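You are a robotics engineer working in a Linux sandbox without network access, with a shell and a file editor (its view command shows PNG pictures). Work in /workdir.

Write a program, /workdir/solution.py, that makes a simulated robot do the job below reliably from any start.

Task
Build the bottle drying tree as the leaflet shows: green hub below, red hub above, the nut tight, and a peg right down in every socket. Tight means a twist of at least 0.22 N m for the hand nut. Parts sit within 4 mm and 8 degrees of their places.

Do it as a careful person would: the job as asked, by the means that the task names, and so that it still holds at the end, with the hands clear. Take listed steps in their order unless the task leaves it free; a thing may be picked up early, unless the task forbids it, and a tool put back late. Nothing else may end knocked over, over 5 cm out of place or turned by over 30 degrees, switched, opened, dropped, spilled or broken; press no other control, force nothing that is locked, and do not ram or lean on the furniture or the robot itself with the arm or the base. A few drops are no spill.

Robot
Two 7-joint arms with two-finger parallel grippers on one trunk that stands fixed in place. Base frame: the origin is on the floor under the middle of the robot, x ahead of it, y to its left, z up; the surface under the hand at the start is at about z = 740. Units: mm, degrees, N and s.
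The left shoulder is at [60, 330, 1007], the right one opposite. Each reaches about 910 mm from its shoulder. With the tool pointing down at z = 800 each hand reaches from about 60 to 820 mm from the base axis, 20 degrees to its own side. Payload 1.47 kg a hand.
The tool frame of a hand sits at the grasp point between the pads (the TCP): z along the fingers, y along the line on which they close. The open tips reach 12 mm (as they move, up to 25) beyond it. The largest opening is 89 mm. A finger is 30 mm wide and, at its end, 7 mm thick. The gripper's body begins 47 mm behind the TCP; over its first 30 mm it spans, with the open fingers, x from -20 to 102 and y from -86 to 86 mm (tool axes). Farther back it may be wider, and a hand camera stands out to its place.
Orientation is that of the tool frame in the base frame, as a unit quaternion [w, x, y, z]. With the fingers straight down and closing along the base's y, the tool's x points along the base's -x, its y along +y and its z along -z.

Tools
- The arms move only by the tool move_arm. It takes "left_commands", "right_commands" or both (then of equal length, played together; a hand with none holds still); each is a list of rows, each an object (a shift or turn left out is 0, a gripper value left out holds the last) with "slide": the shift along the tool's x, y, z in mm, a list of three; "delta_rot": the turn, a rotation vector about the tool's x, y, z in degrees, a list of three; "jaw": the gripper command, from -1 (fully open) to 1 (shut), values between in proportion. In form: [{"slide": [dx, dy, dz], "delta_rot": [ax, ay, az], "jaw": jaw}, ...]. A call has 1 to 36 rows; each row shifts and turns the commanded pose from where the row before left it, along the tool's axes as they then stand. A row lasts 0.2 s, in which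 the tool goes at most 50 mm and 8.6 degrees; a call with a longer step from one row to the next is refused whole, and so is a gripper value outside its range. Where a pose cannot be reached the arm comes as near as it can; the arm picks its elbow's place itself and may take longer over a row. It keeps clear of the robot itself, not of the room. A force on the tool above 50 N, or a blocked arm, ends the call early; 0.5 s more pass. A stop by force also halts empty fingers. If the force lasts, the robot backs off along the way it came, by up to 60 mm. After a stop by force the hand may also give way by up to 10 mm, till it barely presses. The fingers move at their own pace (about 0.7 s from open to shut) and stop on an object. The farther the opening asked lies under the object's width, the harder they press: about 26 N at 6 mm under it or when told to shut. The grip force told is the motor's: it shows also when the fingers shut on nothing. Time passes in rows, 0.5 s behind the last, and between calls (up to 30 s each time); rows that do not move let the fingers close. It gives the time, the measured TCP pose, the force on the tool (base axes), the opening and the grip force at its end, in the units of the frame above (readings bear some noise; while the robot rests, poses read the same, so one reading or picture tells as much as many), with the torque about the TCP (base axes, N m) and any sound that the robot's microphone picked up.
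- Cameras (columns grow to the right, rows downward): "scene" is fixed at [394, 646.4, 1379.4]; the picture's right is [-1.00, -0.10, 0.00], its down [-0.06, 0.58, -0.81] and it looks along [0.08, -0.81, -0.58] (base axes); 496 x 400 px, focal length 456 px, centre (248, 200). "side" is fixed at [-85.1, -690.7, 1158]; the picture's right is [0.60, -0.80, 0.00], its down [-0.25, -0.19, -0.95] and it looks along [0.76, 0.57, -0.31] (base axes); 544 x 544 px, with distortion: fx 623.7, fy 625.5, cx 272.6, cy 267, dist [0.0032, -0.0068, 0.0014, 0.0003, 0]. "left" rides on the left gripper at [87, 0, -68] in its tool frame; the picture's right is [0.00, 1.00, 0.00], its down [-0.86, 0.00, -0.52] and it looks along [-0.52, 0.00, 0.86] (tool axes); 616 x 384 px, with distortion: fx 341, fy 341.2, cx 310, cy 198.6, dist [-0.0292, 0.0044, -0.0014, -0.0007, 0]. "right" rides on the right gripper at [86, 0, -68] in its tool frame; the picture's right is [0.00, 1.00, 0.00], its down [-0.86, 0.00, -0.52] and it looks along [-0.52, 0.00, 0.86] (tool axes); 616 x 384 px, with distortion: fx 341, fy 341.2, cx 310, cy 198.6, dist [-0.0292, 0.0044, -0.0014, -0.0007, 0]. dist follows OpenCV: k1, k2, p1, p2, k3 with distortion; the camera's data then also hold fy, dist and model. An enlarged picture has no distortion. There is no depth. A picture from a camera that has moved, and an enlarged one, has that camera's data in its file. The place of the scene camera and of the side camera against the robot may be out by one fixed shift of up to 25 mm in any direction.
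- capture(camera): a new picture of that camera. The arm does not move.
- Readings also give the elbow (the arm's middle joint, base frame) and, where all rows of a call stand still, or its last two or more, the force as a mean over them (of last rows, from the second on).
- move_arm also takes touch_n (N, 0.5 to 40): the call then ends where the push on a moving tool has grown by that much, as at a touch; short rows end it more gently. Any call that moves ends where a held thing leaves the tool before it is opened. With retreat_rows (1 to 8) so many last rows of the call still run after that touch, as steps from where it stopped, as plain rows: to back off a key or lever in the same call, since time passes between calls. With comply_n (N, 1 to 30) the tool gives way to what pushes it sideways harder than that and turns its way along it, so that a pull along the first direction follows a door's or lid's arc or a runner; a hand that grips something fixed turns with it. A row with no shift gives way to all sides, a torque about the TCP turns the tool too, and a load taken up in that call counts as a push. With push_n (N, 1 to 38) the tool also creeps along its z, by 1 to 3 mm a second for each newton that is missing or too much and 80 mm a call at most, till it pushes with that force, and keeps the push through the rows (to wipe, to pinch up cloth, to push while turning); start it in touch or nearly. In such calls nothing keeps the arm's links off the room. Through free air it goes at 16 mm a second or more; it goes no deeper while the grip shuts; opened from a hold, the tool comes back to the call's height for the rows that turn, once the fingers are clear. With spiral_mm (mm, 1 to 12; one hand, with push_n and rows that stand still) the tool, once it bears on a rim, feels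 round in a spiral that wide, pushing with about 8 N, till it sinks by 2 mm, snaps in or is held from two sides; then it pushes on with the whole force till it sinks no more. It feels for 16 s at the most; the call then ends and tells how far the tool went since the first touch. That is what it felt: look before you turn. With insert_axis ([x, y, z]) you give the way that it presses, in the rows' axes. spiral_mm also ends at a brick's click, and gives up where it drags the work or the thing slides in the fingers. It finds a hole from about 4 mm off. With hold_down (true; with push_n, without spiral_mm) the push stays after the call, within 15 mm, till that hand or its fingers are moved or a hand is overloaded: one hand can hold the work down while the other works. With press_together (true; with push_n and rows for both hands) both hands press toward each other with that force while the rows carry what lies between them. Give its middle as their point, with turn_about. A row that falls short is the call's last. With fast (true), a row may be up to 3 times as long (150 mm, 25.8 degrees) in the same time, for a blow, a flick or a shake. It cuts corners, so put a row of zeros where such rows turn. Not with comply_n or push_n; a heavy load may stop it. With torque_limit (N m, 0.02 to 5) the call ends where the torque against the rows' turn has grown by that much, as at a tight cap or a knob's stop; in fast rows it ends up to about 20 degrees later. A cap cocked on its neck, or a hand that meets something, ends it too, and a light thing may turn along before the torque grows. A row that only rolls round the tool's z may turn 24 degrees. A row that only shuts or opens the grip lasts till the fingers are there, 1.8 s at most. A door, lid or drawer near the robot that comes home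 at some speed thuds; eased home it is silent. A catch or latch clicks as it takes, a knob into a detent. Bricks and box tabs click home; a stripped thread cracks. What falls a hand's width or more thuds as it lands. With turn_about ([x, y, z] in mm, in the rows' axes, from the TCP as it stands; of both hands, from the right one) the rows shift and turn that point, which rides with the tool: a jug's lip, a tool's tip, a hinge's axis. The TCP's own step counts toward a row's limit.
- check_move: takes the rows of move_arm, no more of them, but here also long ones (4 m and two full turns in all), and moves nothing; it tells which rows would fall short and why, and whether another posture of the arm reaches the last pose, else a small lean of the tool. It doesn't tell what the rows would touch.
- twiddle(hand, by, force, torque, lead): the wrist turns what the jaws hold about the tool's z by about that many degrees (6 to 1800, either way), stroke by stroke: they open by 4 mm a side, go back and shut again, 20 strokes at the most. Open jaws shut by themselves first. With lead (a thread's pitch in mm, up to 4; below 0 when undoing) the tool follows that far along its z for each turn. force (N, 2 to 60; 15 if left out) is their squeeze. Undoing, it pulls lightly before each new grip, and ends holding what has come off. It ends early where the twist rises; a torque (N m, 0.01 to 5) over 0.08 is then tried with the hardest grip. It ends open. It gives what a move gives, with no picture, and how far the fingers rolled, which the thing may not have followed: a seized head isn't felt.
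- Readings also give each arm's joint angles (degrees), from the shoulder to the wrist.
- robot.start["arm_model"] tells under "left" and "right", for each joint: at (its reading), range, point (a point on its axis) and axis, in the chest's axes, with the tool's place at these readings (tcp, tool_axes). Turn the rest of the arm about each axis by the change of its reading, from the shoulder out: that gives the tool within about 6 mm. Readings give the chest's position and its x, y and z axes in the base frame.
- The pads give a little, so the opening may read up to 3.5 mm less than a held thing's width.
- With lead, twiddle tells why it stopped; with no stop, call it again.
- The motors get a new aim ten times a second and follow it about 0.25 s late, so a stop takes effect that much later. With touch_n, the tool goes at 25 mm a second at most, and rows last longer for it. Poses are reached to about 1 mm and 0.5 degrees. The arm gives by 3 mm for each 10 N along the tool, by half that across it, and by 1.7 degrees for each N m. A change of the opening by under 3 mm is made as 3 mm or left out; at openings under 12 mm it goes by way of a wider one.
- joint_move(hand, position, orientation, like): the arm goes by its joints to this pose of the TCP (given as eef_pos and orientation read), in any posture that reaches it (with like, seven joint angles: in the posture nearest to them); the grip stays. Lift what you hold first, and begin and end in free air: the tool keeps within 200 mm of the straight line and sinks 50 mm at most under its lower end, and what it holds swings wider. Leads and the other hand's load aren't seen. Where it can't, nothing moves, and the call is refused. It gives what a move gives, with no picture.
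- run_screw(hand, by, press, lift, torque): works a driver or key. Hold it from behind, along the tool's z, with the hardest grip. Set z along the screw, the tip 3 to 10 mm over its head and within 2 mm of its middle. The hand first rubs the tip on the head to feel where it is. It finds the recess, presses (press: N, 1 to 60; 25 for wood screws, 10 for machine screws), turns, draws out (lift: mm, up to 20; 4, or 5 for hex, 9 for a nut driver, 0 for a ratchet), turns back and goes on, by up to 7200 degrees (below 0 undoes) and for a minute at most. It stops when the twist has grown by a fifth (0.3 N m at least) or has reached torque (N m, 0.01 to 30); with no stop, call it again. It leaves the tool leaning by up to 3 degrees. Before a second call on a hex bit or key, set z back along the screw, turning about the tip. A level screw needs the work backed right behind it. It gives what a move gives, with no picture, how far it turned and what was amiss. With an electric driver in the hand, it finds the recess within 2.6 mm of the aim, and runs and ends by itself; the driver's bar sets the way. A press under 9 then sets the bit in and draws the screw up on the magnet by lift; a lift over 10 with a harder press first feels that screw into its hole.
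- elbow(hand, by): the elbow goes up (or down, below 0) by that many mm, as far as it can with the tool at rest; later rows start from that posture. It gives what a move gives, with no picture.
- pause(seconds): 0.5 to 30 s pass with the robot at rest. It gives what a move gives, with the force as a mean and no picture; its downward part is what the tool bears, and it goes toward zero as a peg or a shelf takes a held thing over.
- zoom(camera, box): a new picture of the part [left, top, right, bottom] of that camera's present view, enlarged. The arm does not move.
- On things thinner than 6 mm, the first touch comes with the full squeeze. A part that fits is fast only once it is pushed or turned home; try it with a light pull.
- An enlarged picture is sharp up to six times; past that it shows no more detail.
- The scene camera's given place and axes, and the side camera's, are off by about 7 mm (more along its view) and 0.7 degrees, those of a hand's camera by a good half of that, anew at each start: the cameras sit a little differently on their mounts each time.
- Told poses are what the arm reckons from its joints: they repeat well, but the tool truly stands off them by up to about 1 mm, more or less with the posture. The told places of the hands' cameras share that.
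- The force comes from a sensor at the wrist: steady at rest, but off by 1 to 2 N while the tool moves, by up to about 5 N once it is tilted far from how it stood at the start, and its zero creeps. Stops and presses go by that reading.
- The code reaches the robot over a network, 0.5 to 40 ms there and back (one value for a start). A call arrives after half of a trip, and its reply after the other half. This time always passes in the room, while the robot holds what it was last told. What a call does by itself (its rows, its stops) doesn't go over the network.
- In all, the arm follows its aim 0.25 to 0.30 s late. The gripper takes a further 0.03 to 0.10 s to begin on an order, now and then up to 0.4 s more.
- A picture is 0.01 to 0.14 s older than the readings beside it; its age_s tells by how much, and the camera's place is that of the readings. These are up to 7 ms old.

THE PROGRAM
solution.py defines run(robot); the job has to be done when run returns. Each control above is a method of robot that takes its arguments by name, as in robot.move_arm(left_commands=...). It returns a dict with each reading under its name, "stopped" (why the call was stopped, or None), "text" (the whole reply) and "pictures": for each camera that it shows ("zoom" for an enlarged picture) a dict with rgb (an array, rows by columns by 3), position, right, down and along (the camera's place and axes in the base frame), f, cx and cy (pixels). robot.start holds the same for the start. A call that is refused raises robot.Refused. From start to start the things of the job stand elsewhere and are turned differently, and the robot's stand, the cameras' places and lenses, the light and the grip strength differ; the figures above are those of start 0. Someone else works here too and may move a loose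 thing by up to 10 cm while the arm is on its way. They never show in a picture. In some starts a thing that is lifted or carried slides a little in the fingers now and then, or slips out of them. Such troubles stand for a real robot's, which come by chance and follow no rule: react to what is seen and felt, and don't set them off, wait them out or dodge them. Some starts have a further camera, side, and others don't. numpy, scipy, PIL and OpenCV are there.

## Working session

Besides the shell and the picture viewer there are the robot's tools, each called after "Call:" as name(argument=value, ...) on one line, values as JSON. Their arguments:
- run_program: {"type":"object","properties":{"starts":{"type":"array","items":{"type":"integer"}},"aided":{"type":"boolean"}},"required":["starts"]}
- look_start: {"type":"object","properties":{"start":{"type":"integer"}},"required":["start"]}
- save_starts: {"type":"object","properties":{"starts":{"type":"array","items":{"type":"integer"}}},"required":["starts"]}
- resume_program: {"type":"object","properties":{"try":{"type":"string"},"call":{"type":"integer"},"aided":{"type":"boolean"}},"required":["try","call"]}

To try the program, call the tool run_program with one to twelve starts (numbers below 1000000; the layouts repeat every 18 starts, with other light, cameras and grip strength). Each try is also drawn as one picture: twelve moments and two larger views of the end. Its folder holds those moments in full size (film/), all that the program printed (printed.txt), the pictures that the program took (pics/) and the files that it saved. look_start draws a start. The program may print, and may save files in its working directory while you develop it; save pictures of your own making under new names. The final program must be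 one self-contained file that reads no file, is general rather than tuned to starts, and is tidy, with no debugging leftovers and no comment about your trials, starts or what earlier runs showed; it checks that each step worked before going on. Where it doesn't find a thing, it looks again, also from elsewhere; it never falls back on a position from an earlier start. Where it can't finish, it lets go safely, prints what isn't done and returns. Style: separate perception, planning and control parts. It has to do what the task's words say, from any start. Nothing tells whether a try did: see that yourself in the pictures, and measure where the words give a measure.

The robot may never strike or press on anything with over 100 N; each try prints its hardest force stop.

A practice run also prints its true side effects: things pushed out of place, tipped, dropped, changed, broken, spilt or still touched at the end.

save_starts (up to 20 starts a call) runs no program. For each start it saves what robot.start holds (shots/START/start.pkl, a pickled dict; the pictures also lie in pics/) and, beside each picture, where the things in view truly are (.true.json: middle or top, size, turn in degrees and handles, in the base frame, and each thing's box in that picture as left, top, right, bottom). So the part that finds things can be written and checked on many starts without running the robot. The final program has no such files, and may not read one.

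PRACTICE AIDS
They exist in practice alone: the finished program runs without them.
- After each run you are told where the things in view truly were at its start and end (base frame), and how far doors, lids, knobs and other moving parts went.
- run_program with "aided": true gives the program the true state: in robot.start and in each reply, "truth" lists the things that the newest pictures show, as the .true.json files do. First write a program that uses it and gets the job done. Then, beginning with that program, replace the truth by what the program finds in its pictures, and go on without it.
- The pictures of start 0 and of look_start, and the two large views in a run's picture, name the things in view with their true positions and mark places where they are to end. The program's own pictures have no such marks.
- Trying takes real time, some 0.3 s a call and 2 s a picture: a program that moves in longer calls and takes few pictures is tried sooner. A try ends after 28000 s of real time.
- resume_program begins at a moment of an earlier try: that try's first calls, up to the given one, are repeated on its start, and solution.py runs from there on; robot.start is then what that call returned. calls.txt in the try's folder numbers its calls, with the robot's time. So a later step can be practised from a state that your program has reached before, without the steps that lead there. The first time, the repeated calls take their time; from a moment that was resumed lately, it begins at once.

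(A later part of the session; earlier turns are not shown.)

```bash
cd /workdir && cat src/40_plan.py src/45_errands.py
```

```text
# ======================================================================================
# Planning: postures, clearances, routes and paths
# ======================================================================================

EASY_POSTURE = np.array([0, -20, 0, 120, 0, 80, 0.0])


class Kinematics:
    """One arm's joints; every method works on many postures at once."""

    def __init__(self, model, chest):
        self.at = np.array(model["at"], float)
        self.points, self.axes = place(chest, model["point"]), unit(rotate(chest, model["axis"]))
        self.tool = chest @ frame(Rotation.from_matrix(np.transpose(model["tool_axes"])).as_matrix(), model["tcp"])
        low, high = np.transpose(model["range"])
        self.low = np.maximum(low + 12, [-140, -100, -130, 28, -150, -70, -180])
        self.high = np.minimum(high - 12, [140, 100, 130, 162, 150, 135, 180])
        self.shoulder = self.points[0]

    def forward(self, joints):
        """Tool poses, and a point on and the direction of each joint's axis."""
        angles = np.radians(np.atleast_2d(joints) - self.at)[..., None, None]
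        axes, origin = np.tile(np.eye(3), (len(angles), 1, 1)), np.zeros((len(angles), 3))
        points, directions = [], []
        for i in range(7):
            points.append(axes @ self.points[i] + origin)
            directions.append(axes @ self.axes[i])
            cross = np.cross(np.eye(3), self.axes[i])
            axes = axes @ (np.eye(3) + np.sin(angles[:, i]) * cross + (1 - np.cos(angles[:, i])) * (cross @ cross))
            origin = points[-1] - axes @ self.points[i]
        return frame(axes, origin) @ self.tool, np.stack(points, 1), np.stack(directions, 1)

    def slopes(self, joints):
        tools, points, directions = self.forward(joints)
        return tools, np.concatenate([np.cross(directions, tools[:, None, :3, 3] - points) / 300, directions], 2)

    def solve(self, targets, joints, rounds=30):
        """Postures near the given ones that reach the targets, and which of them do."""
        joints, active = np.array(joints, float), np.arange(len(targets))
        for _ in range(rounds):
            tools, slopes = self.slopes(joints[active])
            error = np.c_[(targets[active, :3, 3] - tools[:, :3, 3]) / 300,
                          np.radians(turn_of(targets[active] @ inverse(tools)))]
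            short = np.abs(error).max(1) > 1e-3
            active, error, slopes = active[short], error[short], slopes[short]
            if not len(active):
                break
            stiffness = np.swapaxes(slopes, 1, 2) @ slopes + 2e-3 * np.eye(6)
            step = np.degrees(slopes @ np.linalg.solve(stiffness, error[..., None]))[..., 0]
            joints[active] += step * np.minimum(1, 20 / (np.abs(step[:, :6]).max(1, keepdims=True) + 1e-9))
            joints[:, :6] = np.clip(joints[:, :6], self.low[:6], self.high[:6])
        return joints, ~np.isin(np.arange(len(targets)), active)

    def first_guess(self, targets, swivel):
        wrists = place(targets, [0, 0, -250.0]) - self.shoulder
        joints = np.tile(EASY_POSTURE, (len(targets), 1))
        joints[:, 0] = np.sign(self.axes[0, 2]) * np.degrees(np.arctan2(wrists[:, 1], wrists[:, 0])) - swivel
        joints[:, 1:3] = 10, swivel
        tools, _, directions = self.forward(joints)
        rest = inverse(tools) @ targets
        roll = np.degrees(np.arctan2(rest[:, 1, 0] - rest[:, 0, 1], rest[:, 0, 0] + rest[:, 1, 1]))
        joints[:, 6] = roll * np.sign(np.sum(directions[:, 6] * tools[:, :3, 2], 1))
        return joints

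    def strain(self, joints):
        """Grows toward joint limits, a stretched arm and a twisted posture."""
        room = np.minimum(joints - self.low, self.high - joints)
        weakest = np.linalg.svd(self.slopes(joints)[1], compute_uv=False)[:, -1]
        return (np.sum(np.maximum(0, 1 - room / 25) ** 2, 1) + 2 * np.maximum(0, 1 - weakest / 0.25) ** 2
                + (joints[:, 2] / 120) ** 2 + (joints[:, 4] / 150) ** 2 + np.where(room.min(1) < 0, np.inf, 0))

    def link_balls(self, joints):
        """Centres of balls along the arm, from the flange to the shoulder, and their radii."""
        tools, points, directions = self.forward(joints)
        wrist, elbow = points[:, 4], points[:, 3]
        forearm = directions[:, 4] * np.sum((elbow - wrist) * directions[:, 4], 1, keepdims=True)
        centres = [place(tools, [0, 0, -200.0]), place(tools, [0, 0, -255.0]), wrist, wrist + 0.2 * forearm,
                   wrist + 0.4 * forearm, wrist + 0.6 * forearm, (wrist + 0.6 * forearm + elbow) / 2, elbow,
                   (2 * elbow + points[:, 0]) / 3, (elbow + 2 * points[:, 0]) / 3]
        return tools, np.stack(centres, 1), np.array([50, 55, 65, 60, 55, 60, 75, 80, 70, 70.0])


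def distances(points, balls):
    """Distances from points (any leading shape) to the nearest of the balls."""
    if not len(balls):
        return np.full(points.shape[:-1], np.inf)
    flat, centres = points.reshape(-1, 3), balls[:, :3]
    squares = np.sum(flat ** 2, 1)[:, None] - 2 * flat @ centres.T + np.sum(centres ** 2, 1)
    return (np.sqrt(np.maximum(squares, 0)) - balls[:, 3]).min(1).reshape(points.shape[:-1])


class Obstacles:
    """What an arm has to keep clear of: balls, planes (normal, offset) and its own foot."""

    def __init__(self, balls, planes=(), foot=np.zeros((0, 4))):
        self.balls, self.planes, self.foot = balls, list(planes), foot

    def above_planes(self, points):
        heights = [points @ normal - offset for normal, offset in self.planes]
        return np.min(heights + [np.full(points.shape[:-1], np.inf)], 0)

    def ball_clearance(self, centres, radii):
        return (np.minimum(distances(centres, self.balls), self.above_planes(centres)) - radii).min(-1)

    def hand_clearance(self, tools, opening):
        """The hand's distance from everything at each tool pose; it is exact up to 50 mm."""
        boxes, balls = hand_boxes(opening), np.vstack([self.balls, self.foot])
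        corners = np.vstack([box.corners() * [1, side, 1] for box in boxes for side in (1, -1)])
        clearance = np.minimum(self.above_planes(place(tools, corners)).min(1), 50.0)
        local = place(inverse(tools), balls[:, :3])
        local[..., 1] = np.abs(local[..., 1])
        outside = np.maximum(corners.min(0) - local, local - corners.max(0)).max(2) - balls[:, 3]
        which, near = np.nonzero(outside < 50)
        local = local[which, near]
        gaps = [length(np.maximum(0, np.maximum(box.low - local, local - box.high))) for box in boxes]
        np.minimum.at(clearance, which, np.min(gaps, 0) - balls[near, 3])
        return clearance

    def clearance(self, kinematics, joints, opening, load=None):
        """Clearance of arm, hand and load (balls in the tool's frame) in each posture."""
        tools, centres, radii = kinematics.link_balls(joints)
        hand = place(tools, [[0, 0, 0], [90, 0, -85], [0, 0, -100.0]])
        folded = length(hand[:, :, None] - centres[:, None, 4:]).min((1, 2)) - 110
        gaps = [self.hand_clearance(tools, opening), self.ball_clearance(centres, radii + 10), folded,
                (distances(centres[:, :4], self.foot) - radii[:4]).min(1)]
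        if load is not None:
            carried = place(tools, load[:, :3])
            gaps += [self.ball_clearance(carried, load[:, 3]), (distances(carried, self.foot) - load[:, 3]).min(1)]
        return np.min(gaps, 0)


def rate_routes(kinematics, routes, opening, obstacles, load=None, margin=1.2):
    """Costs of routes (any array of lists of tool poses) and the posture in which to enter each.

    A route is entered from free air at its first pose, with the load; its last pose is the tightest.
    """
    costs, entries = np.full(routes.shape[:-3], np.inf), np.zeros(routes.shape[:-3] + (7,))
    routes = routes.reshape((-1,) + routes.shape[-3:])
    chosen = np.flatnonzero(length(place(routes, [0, 0, -250.0]) - kinematics.shoulder).max(1) < 735)
    chosen = chosen[obstacles.hand_clearance(routes[chosen, -1], opening) > margin]
    if not len(chosen):
        return costs, entries
    joints = np.vstack([kinematics.first_guess(routes[chosen, -1], swivel) for swivel in (0, -55, 55)])
    chosen = np.tile(chosen, 3)
    worst = np.zeros(len(chosen))
    for stop in reversed(range(routes.shape[1])):
        joints, reached = kinematics.solve(routes[chosen, stop], joints)
        if stop == routes.shape[1] - 1:
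            joints[:, 6] = wrap(joints[:, 6])
        clearance = obstacles.clearance(kinematics, joints, opening, None if stop else load)
        worst = np.maximum(worst, kinematics.strain(joints) + 1.5 * np.maximum(0, 1 - clearance / 15) ** 2)
        keep = reached & np.isfinite(worst) & (clearance > (margin if stop else 5 * margin))
        chosen, joints, worst = chosen[keep], joints[keep], worst[keep]
        if not len(chosen):
            break
    for i in np.argsort(-worst):
        costs.flat[chosen[i]], entries.reshape(-1, 7)[chosen[i]] = worst[i], joints[i]
    return costs, entries


def joint_paths(kinematics, start, goal, opening, obstacles, load=None):
    """Yields lists of postures that lead from start to goal through free air, short ones first."""
    ends = np.array([start, goal])
    end_points = kinematics.forward(ends)[0][:, :3, 3]
    end_gaps = obstacles.clearance(kinematics, ends, opening, load)

    def clear(joints):
        away = length(kinematics.forward(joints)[0][:, None, :3, 3] - end_points)
        needed = np.minimum(30, (np.minimum(end_gaps, 20) - 3 + 0.12 * away).min(1))
        return obstacles.clearance(kinematics, joints, opening, load) >= needed

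    def free(a, b):
        steps = np.linspace(a, b, 5 + int(np.abs((b - a) * [1, 1, 1, 1, 0.7, 0.7, 0.3]).sum() / 3))
        return clear(steps[2::5]).all() and clear(steps).all()

    if free(start, goal):
        yield [goal]
    random = np.random.default_rng(0)
    for count in (1, 2, 2):
        share = np.sort(random.uniform(-0.2, 1.2, (80, count, 1)).clip(0, 1), 1)
        vias = start + share * (goal - start) + random.normal(0, 12, (80, count, 7)) * random.random((80, 1, 1))
        vias = vias.reshape(-1, 7)
        raised = kinematics.forward(vias)[0]
        inward = (kinematics.shoulder + [330, 0, 0] - raised[:, :3, 3]) * [1, 1, 0]
        raised[:, :3, 3] += inward * random.uniform(0, 0.5, (len(vias), 1))
        raised[:, 2, 3] += random.uniform(20, np.maximum(60, TABLE_Z + 420 - raised[:, 2, 3]))
        vias = np.clip(kinematics.solve(raised, vias, 10)[0], kinematics.low, kinematics.high)
        vias = vias.reshape(80, count, 7)[clear(vias).reshape(80, count).all(1)]
        paths = [[start, *via, goal] for via in vias]
        for path in sorted(paths, key=lambda p: length(np.diff(p, axis=0)).sum())[:40]:
            if all(free(a, b) for a, b in zip(path, path[1:])):
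                yield path[1:]


# ======================================================================================
# Planning: grips, and which arm takes which part where
# ======================================================================================


def grips(height, azimuths, tilts, pads=((0, 10),)):
    """Holds, which are tool poses in a part's frame: a point (x, z) of the pads lies on the part's axis at height.

    A positive tilt raises the camera's side of the hand.
    """
    azimuths, tilts = grid(azimuths, tilts)
    aims = shift(height * Z) @ spin(Z, azimuths) @ FINGERS_DOWN @ spin(Y, tilts)
    return np.vstack([aims @ shift([-x, 0, -z]) for x, z in pads])


def either_way(most):
    return np.arange(-most, most + 1, 15.0)


# For fitting, the post has to pass the gripper's body, the nut has to turn about the tool's z,
# and a peg must not hide its own tip from the camera.
QUARTER, ALL_ROUND = np.arange(0, 90, 22.5), np.arange(0, 360, 20.0)
FITTING_GRIPS = {GREEN_HUB: grips(58, QUARTER, [-42, -48]), SPACER: grips(31, QUARTER, [-36, -44]),
                 RED_HUB: grips(57, QUARTER, [0, -15, -30, -45]), NUT: grips(14, [0], [0], [(0, 14)]),
                 PEG: grips(98, [0], [-45, -30, -15, 0, 15, 30, 65])}
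# Only the end or a corner of the pads gets round a peg that lies flat.
FALLEN_PEG_GRIPS = np.vstack([FITTING_GRIPS[PEG], grips(85, [0], [-90, 90], [(0, 21.3)]),
                              grips(100, [0], [-60, -45, -30], [(12.5, 22.3)]),
                              grips(85, [0], [55, 70], [(-12.5, 22.1)])])
SHIFTING_GRIPS = {GREEN_HUB: grips(56, QUARTER, either_way(75), [(0, 10), (0, 18)]),
                  RED_HUB: grips(56, QUARTER, either_way(75), [(0, 10), (0, 18)]),
                  SPACER: grips(29, QUARTER, either_way(60), [(0, 10), (9, 18), (-9, 18)]),
                  NUT: grips(13, [0, 30], either_way(150), [(0, 15), (4, 21), (-4, 21), (10, 19), (-10, 19)]),
                  PEG: np.vstack([FALLEN_PEG_GRIPS, grips(98, [0], [-90, -75, -60, 75, 90])])}
# A nut that lies upside down, or a spacer wedged in the dish, is first laid on its side on the table.
LAYING_GRIPS = {NUT: SHIFTING_GRIPS[NUT],
                SPACER: shift(SPACER_HEIGHT / 2 * Z) @ spin(Y, -90) @ grips(8, [90, 270], either_way(45), [(0, 18)])}
LOOK_DISTANCE, LEAVE_DISTANCE, LIFT, HOVER = 80.0, 60.0, 60.0, 18.0


def twins(kind):
    """The turns about its own axis that leave a part looking the same."""
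    return spin(Z, ALL_ROUND if kind is PEG else np.arange(0, 360, kind.period))


def likenesses(part):
    """The twins, and for a fallen part whose ends are alike also those turned end for end."""
    reversible = part.tumbled and part.kind in (PEG, SPACER)
    return np.vstack([twins(part.kind)] + reversible * [end_for_end(part.kind) @ twins(part.kind)])


def backed_off(tools, distance):
    return tools @ shift(-distance * Z)


def width_in(kind, hold):
    return kind.height if abs(hold[2, 1]) > 0.7 else kind.width


def opening_for(kind, hold):
    return width_in(kind, hold) + (12 if kind is NUT else 18)


def awkwardness(holds):
    """Grows as a hold leans, and as the part's axis passes wide of the pads' middle."""
    return (angle_between(holds[:, :3, 2], -Z) / 100) ** 2 + (length(place(holds, 10 * Z)[:, :2]) / 12) ** 2


def way_out(part):
    return Z if part.holder is None else part.pose[:3, 2]


def pick_routes(part, holds):
    """Routes [hold, likeness]: look, come near, lift, grip."""
    tools = part.pose @ likenesses(part)[None] @ holds[:, None]
    lifted = shift(LIFT * way_out(part)) @ tools
    return np.stack([backed_off(tools, LOOK_DISTANCE), backed_off(tools, 30), lifted, tools], 2)


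def put_routes(seat, holds):
    """Routes [hold, twin]: hover, half way in, leave, home."""
    tools = twins(seat.kind)[None] @ seat.lie @ holds[:, None]
    heights = (seat.depth + HOVER, seat.depth / 2, 0) if seat.holder else (HOVER, HOVER / 2, 4)
    above, half_way, home = (seat.pose @ shift(height * Z) @ tools for height in heights)
    return np.stack([above, half_way, backed_off(home, LEAVE_DISTANCE), home], 2)


# The shut finger tips on a peg's end: flat, or with the edge that leads.
PRESSING_HOLDS = np.vstack([grips(PEG_LENGTH, ALL_ROUND, [tilt], [(-14.5 * np.sign(tilt), tip_reach(0))])
                            for tilt in (0, -25, 25, -50, 50)])


def press_routes(seat, gap):
    """Routes [hold]: stand off, come to within gap of the seated peg's end, press."""
    return np.stack([seat.pose @ shift(height * Z) @ PRESSING_HOLDS for height in (gap + 20, gap)], 1)


@dataclass
class Errand:
    """An arm takes a part by a hold that also serves to put it in a seat."""
    cost: float
    arm: object = None
    part: Thing = None
    hold: np.ndarray = None
    seat: Seat = None


def plan_errands(arms, obstacles_for, parts, seats, holds, failed):
    """The cheapest errand for each seat (rows) and part (columns).

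    obstacles_for(arm, without) gives obstacles. Holds cost more each time that they were used in a failed errand.
    """
    table = [[Errand(np.inf) for _ in parts] for _ in seats]
    opening = opening_for(parts[0].kind, holds[0])
    for arm in arms:
        dislike = awkwardness(holds) + sum((holds == e.hold).all((1, 2)) for e in failed if e.arm is arm)
        picks = [rate_routes(arm.kinematics, pick_routes(part, holds), opening, obstacles_for(arm, []))[0].min(1)
                 for part in parts]
        usable = np.flatnonzero(np.isfinite(picks).any(0))
        for row, seat in zip(table, seats if len(usable) else []):
            puts = rate_routes(arm.kinematics, put_routes(seat, holds[usable]), opening,
                               obstacles_for(arm, parts if len(parts) == 1 else []))[0].min(1)
            for i, part in enumerate(parts):
                costs = (picks[i] + dislike)[usable] + puts + length(part.middle - arm.kinematics.shoulder) / 1000
                if costs.min() < row[i].cost:
                    row[i] = Errand(costs.min(), arm, part, holds[usable[costs.argmin()]], seat)
    return table


def share_out(table):
    """Errands for as many seats as can be served, each with a part of its own, at the least cost in all."""
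    rows, columns = linear_sum_assignment([[min(errand.cost, 100.0) for errand in row] for row in table])
    return [table[i][j] for i, j in zip(rows, columns) if table[i][j].arm]
```

```bash
cd /workdir && cat src/50_control.py src/55_crew.py src/60_scout.py
```

```text
# ======================================================================================
# Control: one arm's motions and pictures
# ======================================================================================


class Setback(Exception):
    """A step did not work out; the message tells what was seen or felt."""


class NoWay(Setback):
    """A move could not be planned, or the robot would not make it."""


class Link:
    """The robot, with its newest readings."""

    def __init__(self, robot):
        self.robot, self.readings = robot, robot.start

    def call(self, control, **arguments):
        try:
            reply = getattr(self.robot, control)(**arguments)
        except self.robot.Refused as refusal:
            raise NoWay(f"{control} was refused: {refusal}") from refusal
        if "left_eef_pos" in reply:
            self.readings = reply
        return reply


def rows_between(start, goal, step, degrees=6.0):
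    """Rows of move_arm for a straight way."""
    way, twist = goal[:3, 3] - start[:3, 3], turn_of(inverse(start) @ goal)
    count = max(1, math.ceil(max(length(way) / step, length(twist) / degrees)))
    return [{"slide": rotate(inverse(start @ turn(twist * i / count)), way / count).tolist(),
             "delta_rot": (twist / count).tolist()} for i in range(count)]


STILL = {"slide": [0, 0, 0]}


class Arm:
    """An arm with its gripper and camera; mount is the camera's pose in the tool's frame."""

    def __init__(self, link, side):
        self.link, self.side = link, side
        start = link.robot.start
        chest = frame(np.transpose(start["chest axes"]), start["chest position"])
        self.kinematics = Kinematics(start["arm_model"][side], chest)
        self.rest()
        picture = link.call("capture", camera=side)["pictures"][side]
        axes = Rotation.from_matrix(np.transpose([picture[axis] for axis in ("right", "down", "along")])).as_matrix()
        self.mount = inverse(self.pose) @ frame(axes, picture["position"])
        self.lens = View(picture, self.mount)

    def reading(self, name):
        return np.array(self.link.readings[f"{self.side}_{name}"], float)

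    @property
    def pose(self):
        return frame(Rotation.from_quat(np.roll(self.reading("orientation"), -1)).as_matrix(), self.reading("eef_pos"))

    @property
    def joints(self):
        return self.reading("joint angles")

    @property
    def opening(self):
        return float(self.reading("opening"))

    def holds(self, part):
        """Whether the fingers press on something as wide as the part that rides on this arm."""
        return abs(self.opening - width_in(part.kind, inverse(part.local))) < 7 and self.reading("finger_force") > 5

    def rest(self):
        """Lets the arm come to rest; gives the force on the tool."""
        self.link.call("pause", seconds=0.5)
        return self.reading("mean force")

    def run_rows(self, rows, **options):
        """Gives the reason why the arm stopped early, or None."""
        for first in range(0, len(rows), 36):
            reply = self.link.call("move_arm", **{f"{self.side}_commands": rows[first:first + 36]}, **options)
            if reply["stopped"]:
                return reply["stopped"]
        return None

    def line_to(self, goal, step=20.0, **options):
        return self.run_rows(rows_between(self.pose, goal, step), **options)

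    def feel_to(self, goal, limit=6.0):
        """Goes straight to the goal by a way that ought to be free, and stops at a touch."""
        start = self.pose
        stopped = self.line_to(goal, 5.0, touch_n=limit)
        if stopped and length(self.pose[:3, 3] - goal[:3, 3]) > 2.5:
            if "force" in stopped:
                self.line_to(start, 5.0)
            raise Setback(stopped)

    def settle_on(self, goal, step=15.0, within=0.4):
        """Goes straight to the goal through free air and trims what the arm falls short by."""
        for _ in range(4):
            stopped = self.run_rows(rows_between(self.pose, goal, step) + [STILL])
            rest = inverse(self.pose) @ goal
            miss = max(length(rest[:3, 3]), length(turn_of(rest)))
            if stopped or miss < within:
                break
        if stopped or miss > 2.0:
            raise Setback(f"the {self.side} hand stayed {miss:.1f} off its aim ({stopped})")

    def swing_to(self, joints):
        """Goes to a posture by the joints, in pieces short enough to keep to the planned way."""
        start = self.joints
        pieces = math.ceil(np.max(np.abs(joints - start) / [50, 50, 70, 50, 70, 70, 170]) + 1e-6)
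        for posture in np.linspace(start, joints, pieces + 1)[1:]:
            tool = self.kinematics.forward(posture)[0][0]
            reply = self.link.call("joint_move", hand=self.side, position=tool[:3, 3].tolist(), like=posture.tolist(),
                                   orientation=np.roll(Rotation.from_matrix(tool[:3, :3]).as_quat(), 1).tolist())
            if reply["stopped"]:
                raise Setback(f"the {self.side} arm was stopped: {reply['stopped']}")

    def twiddle(self, angle, torque, lead):
        return self.link.call("twiddle", hand=self.side, by=angle, force=25, torque=torque, lead=lead)["stopped"]

    def twist_felt(self):
        """The torque against a turn about the tool's z, as a mean of several readings."""
        moments = []
        for _ in range(4):
            self.rest()
            moments.append(self.reading("moment"))
        return -np.mean(moments, 0) @ self.pose[:3, 2]

    def try_twist(self, torque):
        """Grips what is between the fingers and turns it bit by bit; tells whether it resists with that torque."""
        idle = self.twist_felt()
        self.shut()
        for _ in range(30):
            self.run_rows([{"delta_rot": [0, 0, 0.7]}])
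            if self.twist_felt() - idle >= torque:
                return True
        return False

    def open_to(self, opening):
        self.run_rows([{"jaw": float(np.clip(1 - 2 * opening / FULL_OPENING, -1, 1))}])

    def shut(self):
        self.open_to(0.0)

    def view_from(self, picture):
        return View(picture, self.pose @ self.mount, [(fingers_shape(self.opening), self.pose)])

    def look(self):
        return self.view_from(self.link.call("capture", camera=self.side)["pictures"][self.side])

    def sees(self, points):
        """The share of the points that the camera has in its picture."""
        return self.lens.contains(self.lens.project(points, self.pose @ self.mount)[0]).mean()

    def zoom_on(self, points, border=8.0):
        """An enlarged view of the points, with a border (mm) round them."""
        pixels, depths = self.lens.project(points, self.pose @ self.mount)
        border, size = border * self.lens.f / np.median(depths), self.lens.size
        low, high = np.clip(pixels.min(0) - border, 0, size), np.clip(pixels.max(0) + border, 0, size)
        half = size / 2 * np.clip(np.max((high - low) / size), 1 / 6, 0.95)
        middle = np.clip((low + high) / 2, half, size - half)
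        box = np.r_[middle - half, middle + half].round(1).tolist()
        return self.view_from(self.link.call("zoom", camera=self.side, box=box)["pictures"]["zoom"])


LOOKOUT_Z = TABLE_Z + 390
LOOKOUTS = [(320, 400, 0), (420, 190, 0), (280, 180, -20), (400, 430, 20), (410, 300, -25)]


class Crew:
    """Both arms at the bench; takes them from place to place through free air."""

    def __init__(self, robot, bench):
        link = Link(robot)
        self.arms, self.bench = [Arm(link, "left"), Arm(link, "right")], bench

    def other(self, arm):
        return self.arms[arm is self.arms[0]]

    def held_by(self, arm):
        return next(iter(self.bench.riding_on(arm)), None)

    def note_losses(self):
        for arm in filter(self.held_by, self.arms):
            arm.rest()
            if not arm.holds(self.held_by(arm)):
                self.bench.lose(self.held_by(arm))

    def load(self, arm):
        part = self.held_by(arm)
        return part and part.balls(part.local)

    def obstacles(self, arm, without=()):
        other = self.other(arm)
        _, centres, radii = other.kinematics.link_balls(other.joints)
        balls = [self.bench.balls([*without, self.held_by(arm)]), np.c_[centres[0], radii],
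                 balls_at(place(other.pose, [20, 0, -70.0]), 110)]
        return Obstacles(np.vstack(balls), self.bench.planes(), column(70, -260, 0, 5, shift(arm.kinematics.shoulder)))

    def travel(self, arm, posture):
        for refused in range(4):
            paths = joint_paths(arm.kinematics, arm.joints, posture, arm.opening, self.obstacles(arm), self.load(arm))
            path = next(itertools.islice(paths, refused, None), None)
            if path is None:
                return False
            try:
                for step in path:
                    arm.swing_to(step)
            except NoWay:
                continue
            arm.rest()
            return True
        return False

    def rate(self, arm, routes, opening):
        """Less room is asked for here than in planning ahead, so that a slightly different grip spoils no plan."""
        return rate_routes(arm.kinematics, routes, opening, self.obstacles(arm), self.load(arm), margin=0.0)

    def enter(self, arm, routes, opening, extra_cost=0.0):
        """Takes the arm to the first pose of the best of the routes; gives that route's number."""
        costs, postures = self.rate(arm, routes, opening)
        costs = costs + extra_cost + length(postures - arm.joints) / 800
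        for best in np.argsort(costs)[:3]:
            if np.isfinite(costs[best]) and self.travel(arm, postures[best]):
                return best
        raise NoWay(f"there is no clear way for the {arm.side} arm")

    def handiest(self, arm, seats):
        """The seat to which the arm can best take what it holds, or None."""
        part = self.held_by(arm)
        hold = inverse(part.local)
        costs = [self.rate(arm, put_routes(seat, hold[None]), opening_for(part.kind, hold))[0].min() for seat in seats]
        return seats[np.argmin(costs)] if np.isfinite(costs).any() else None

    def leeway(self, arm):
        """The two tool poses, up to 28 mm to either side, that the hand is free to go to."""
        tools = arm.pose @ shift(np.outer(np.linspace(-28, 28, 9), Y))
        joints, reached = arm.kinematics.solve(tools, np.tile(arm.joints, (9, 1)))
        room = self.obstacles(arm).clearance(arm.kinematics, joints, arm.opening, self.load(arm))
        free = reached & (room > min(room[4] - 1, 7))
        return [tools[4 + side * np.cumprod(free[4 + side::side]).sum()] for side in (-1, 1)]

    def go_to_lookout(self, arm, number=0):
        """The first lookout is also where an arm waits, clear of the work and of the other arm."""
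        (x, y, yaw), side = LOOKOUTS[number], np.sign(arm.kinematics.shoulder[1])
        tool = upright(x, side * y, LOOKOUT_Z, side * yaw) @ FINGERS_DOWN
        if length(arm.pose[:3, 3] - tool[:3, 3]) > 15 or length(turn_of(inverse(tool) @ arm.pose)) > 5:
            self.enter(arm, tool[None, None], arm.opening)
        if not self.held_by(arm) and arm.opening < FULL_OPENING - 5:
            arm.open_to(FULL_OPENING)

    def stand_back(self):
        for arm in sorted(self.arms, key=lambda arm: -arm.pose[1, 3] * arm.kinematics.shoulder[1]):
            self.go_to_lookout(arm)

    def lookouts(self):
        """Takes the cameras to ever more places high over the table; yields the arm each time."""
        self.stand_back()
        for number, arm in itertools.product(range(len(LOOKOUTS)), self.arms):
            with suppress(NoWay):
                self.go_to_lookout(arm, number)
            yield arm

    def viewpoints(self, point, ranges, slants, arms=None, across=np.zeros(3)):
        """Aims a camera at the point from each range in turn, each time from another side; yields its arm.

        slants are the angles from the upright to choose from; across is a direction not to look along.
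        """
        azimuths, slants = grid(ALL_ROUND, slants)
        aims = shift(point) @ spin(Z, azimuths) @ spin(X, 180 - slants)
        costs = 4 * (aims[:, :3, 2] @ across) ** 2
        for distance in ranges:
            arm, chosen = self.aim(arms or self.arms, aims @ shift(-distance * Z), costs)
            if arm:
                costs += 6 * np.exp(-length(turn_of(inverse(aims[chosen]) @ aims)) / 45)
                yield arm

    def aim(self, arms, cameras, costs):
        """Brings the nearest camera that can get there to one of those poses; gives its arm and the pose's number."""
        middle = cameras[:, :3, 3].mean(0)
        for arm in sorted(arms, key=lambda arm: (bool(self.held_by(arm)), length(arm.pose[:3, 3] - middle))):
            with suppress(NoWay):
                self.go_to_lookout(self.other(arm))
                return arm, self.enter(arm, (cameras @ inverse(arm.mount))[:, None], arm.opening, costs)
        return None, None


# ======================================================================================
# Perception with the arms: looking the table over, and measuring things from close by
# ======================================================================================

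KIT = {DISH: 1, BLOCK: 2, GREEN_HUB: 1, RED_HUB: 1, SPACER: 1, NUT: 1}


class Scout:
    """Keeps what is believed of the bench true to what the hand cameras show."""

    def __init__(self, crew):
        self.crew, self.bench, self.calibrated = crew, crew.bench, set()

    def with_blockers(self, view, without=()):
        view.blockers += [(thing.kind.shape, thing.pose) for thing in self.bench.placed(without)]
        return view

    def close_up(self, arm, thing, border, spot=None):
        """An enlarged view of a thing, or of the room that it may take up round a spot."""
        balls = thing.balls() if spot is None else balls_at(spot, thing.kind.patch[1])
        view = self.with_blockers(arm.zoom_on(balls[:, :3], border + balls[:, 3].max()), [thing])
        if thing.kind is PEG and thing.holder is None:
            view.bring_out_wood()
        return view

    def sight(self, arm, thing, reach=20.0):
        """The pose of a thing that stands upright within reach mm of where it is believed to, or None."""
        if arm.sees(thing.balls()[:, :3]) < 0.7:
            return None
        kind, (height, lean) = thing.kind, (1, 0.2) if arm in self.calibrated else (20, 3)
        guess = Guess(thing.pose, [reach, reach, height, lean, lean, 0.1 if kind is DISH else kind.period / 2])
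        pose, support = locate([self.close_up(arm, thing, reach)], kind.shape, guess, 1.0 if kind.width < 50 else 2.0)
        return pose if support > GOOD_SUPPORT else None

    def survey(self):
        """Finds all that stands on the table, from ever more lookouts, and then all that has fallen."""
        charts, found = [], [thing for thing in self.bench.things if thing.astray or thing.tumbled]
        for part in found:
            self.bench.lose(part)
        for arm in self.crew.lookouts():
            charts.append(Chart(arm.look()))
            for kind in KIT:
                self.find_in(charts[-1], arm, kind, found)
            if len(charts) >= 4 and not self.bench.one(LEAFLET):
                self.map_surroundings(charts)
            if self.bench.one(LEAFLET) and not self.missing(found):
                break
        for part in [thing for kind in FITTING_GRIPS for thing in self.bench.all(kind)]:
            if part.astray or part.kind in self.missing(found):
                self.track_down(part)
                found.append(part)
        self.crew.stand_back()
        if self.missing(found):
            raise Setback("not found on the table: " + ", ".join(kind.name for kind in self.missing(found)))

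    def missing(self, found):
        return [kind for kind, count in KIT.items()
                if sum(thing in found or thing.holder is not None for thing in self.bench.all(kind)) < count]

    def map_surroundings(self, charts):
        self.bench.outline, pose = table_outline(charts), find_leaflet(charts)
        if pose is not None:
            self.bench.things.append(Thing(LEAFLET, pose))

    def find_in(self, chart, arm, kind, found):
        """Takes a close look at each patch of the kind's colour, and adds what it proves to be to found."""
        for spot in chart.spots(kind) if kind in self.missing(found) else []:
            taken = any(length(spot - t.pose[:3, 3]) < t.kind.width / 2 + 10 for t in found if not t.astray)
            if taken or kind not in self.missing(found):
                continue
            known = [thing for thing in self.bench.all(kind) if thing not in found]
            thing = min(known, key=lambda t: length(t.pose[:3, 3] - spot), default=None) or Thing(kind, shift(spot))
            before = thing.pose
            thing.put(upright(*spot, yaw_of(before)))
            pose = self.sight(arm, thing, 20 + kind.width / 8)
            thing.put(before if pose is None else upright(*pose[:2, 3], TABLE_Z, yaw_of(pose)))
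            if pose is not None:
                found.append(thing)
                if not known:
                    self.bench.things += [thing] + [Thing(k, local, thing) for k, local in COMES_WITH.get(kind, [])]

    def track_down(self, part):
        """Looks for a part in the seats near where it was last, then round there, then all over the table."""
        self.bench.lose(part)
        self.crew.stand_back()
        for seat in self.bench.empty_seats_near(part):
            caught = [] if part.kind in (PEG, NUT) else [seat.depth - (STUD_Z - SHOULDER_Z)]
            if any(self.height_in(part, seat, 1, height) is not None for height in [0.0] + caught):
                return
        below = np.r_[part.middle[:2], TABLE_Z]
        for arm in itertools.chain(self.crew.viewpoints(below, 3 * [420], [5, 25]), self.crew.lookouts()):
            for spot, axis in self.glimpses(arm, part)[:2]:
                stops = self.crew.viewpoints(spot, 3 * [280], [10, 25, 40], across=axis * (part.kind is PEG))
                views = [self.close_up(each, part, 25.0, spot) for each in stops]
                pose, support = locate_tumbled(views, part.kind, spot, 20.0) if len(views) > 1 else (None, 0.0)
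                if support > GOOD_SUPPORT:
                    return self.bench.regain(part, pose)
        raise Setback(f"the {part.kind.name} is nowhere to be found")

    def glimpses(self, arm, part):
        """The middles and axes of all that looks like the part from where the arm is, the likeliest first."""
        found = []
        for spot in Chart(self.with_blockers(arm.look())).blobs(part.kind):
            if self.bench.inset(spot) > -15:
                view = self.close_up(arm, part, 35.0, spot)
                pose, support = locate_tumbled([view], part.kind, spot, 30.0)
                pixel = view.project(place(pose, part.kind.height / 2 * Z))[0]
                found += [(support, view.on_level(pixel, spot[2]), pose[:3, 2])] * bool(support > GOOD_SUPPORT)
        return [glimpse[1:] for glimpse in sorted(found, key=lambda glimpse: -glimpse[0])]

    def calibrate(self, arm):
        """Finds how the camera sits on the hand, by looking at a hub from several sides."""
        hub = min(self.bench.all(GREEN_HUB) + self.bench.all(RED_HUB),
                  key=lambda thing: length(thing.pose[:3, 3] - arm.kinematics.shoulder))
        sightings = []
        for _ in self.crew.viewpoints(place(hub.pose, 35 * Z), [260] + 5 * [170], [5, 30, 50], arms=[arm]):
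            pose = self.sight(arm, hub)
            if pose is None:
                raise Setback(f"the {hub.kind.name} is not where it was")
            camera = arm.pose @ arm.mount
            sightings.append((camera, inverse(camera) @ pose))
        correction, disagreement = solve_mount(sightings) if len(sightings) > 3 else (None, np.inf)
        if disagreement > 2.0:
            raise Setback(f"too few views of the {hub.kind.name} agree")
        arm.mount = arm.mount @ correction
        self.calibrated.add(arm)

    def inspect_tree(self):
        """Tells from close by how the square post, and so the whole tree, is turned."""
        dish, red_hub = self.bench.one(DISH), self.bench.one(RED_HUB)
        top = red_hub if red_hub.holder is dish else self.bench.one(POST)
        for arm in self.crew.viewpoints(place(dish.pose, SHOULDER_Z * Z), 3 * [200], [30, 45]):
            pose = self.sight(arm, top)
            if pose is not None:
                pose = pose @ inverse(top.local)
                dish.put(upright(*pose[:2, 3], TABLE_Z, yaw_of(pose)))
                return
        raise Setback(f"the {top.kind.name} does not show where the dish stands")

    def confirm(self, arm, part, within=8.0):
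        """Measures a part anew; it has to be close to where it was believed to be."""
        if part.tumbled:
            guess = Guess(part.pose, [1.5, 3, 3, 2, 1, 1], shift(part.kind.height / 2 * Z))
        else:
            guess = Guess(part.pose, [2, 2, 0.5, 4, 4, 0.1] if part.kind is PEG else [8, 8, 0.5, 0.1, 0.1, 30])
        pose, support = locate([self.close_up(arm, part, 10.0)], part.kind.shape, guess)
        if support < GOOD_SUPPORT or np.max(length(part.balls(pose) - part.balls())) > within:
            raise Setback(f"the {part.kind.name} is not where it was")
        part.put(pose, part.holder)

    def take_bearings(self, arm, part, landmark=None):
        """Looks from two sides at how the held part lies in the fingers, and at a landmark beyond it."""
        held, beyond = [], []
        for tool in self.crew.leeway(arm):
            arm.feel_to(tool)
            arm.rest()
            held.append(self.close_up(arm, part, 14.0))
            held[-1].pose, held[-1].blockers = arm.mount, [(fingers_shape(arm.opening), np.eye(4))]
            if landmark and arm.sees(landmark.balls()[:, :3]) > 0.2:
                beyond.append(self.close_up(arm, landmark, 8.0))
        in_hand, support = locate_held(held, part.kind, part.local)
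        if support < GOOD_SUPPORT or not arm.holds(part):
            raise Setback(f"the {part.kind.name} is not in the fingers as it was gripped")
        part.local = in_hand
        if beyond:
            self.pinpoint(beyond, landmark)

    def pinpoint(self, views, thing):
        """Measures a thing, and moves what it rides on to match."""
        pose, support = locate(views, thing.kind.shape, Guess(thing.pose, [6, 6, 1, 0.1, 0.1, 6]))
        if support < GOOD_SUPPORT:
            raise Setback(f"the {thing.kind.name} is not where it was")
        tree, moved = thing.holder, shift((pose - thing.pose)[:3, 3])
        if tree:
            tree.put(pose @ inverse(thing.local) if thing.kind is POST else moved @ tree.pose)
        thing.put(pose, tree)

    def height_in(self, part, seat, tries=3, expected=0.0):
        """How far the part stands over the bottom of the seat, seen from the side; None if it does not show there."""
        before, kind, there = (part.local, part.holder), part.kind, shift(expected * Z)
        span = [1.5, 1.5, 25, 3, 3, 0.1] if kind is PEG else [2.5, 2.5, 15, 2, 2, kind.period / 2]
        aim = place(seat.pose @ there, 0.8 * kind.height * Z)
        for arm in self.crew.viewpoints(aim, tries * [200], [25, 45, 65], across=seat.pose[:3, 2]):
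            part.local, part.holder = seat.local @ there, seat.holder
            pose, support = locate([self.close_up(arm, part, 25.0)], kind.shape, Guess(part.pose, span))
            if support > GOOD_SUPPORT:
                part.put(pose, seat.holder)
                part.astray = False
                return seat.height_of(part)
            part.local, part.holder = before
        return None
```

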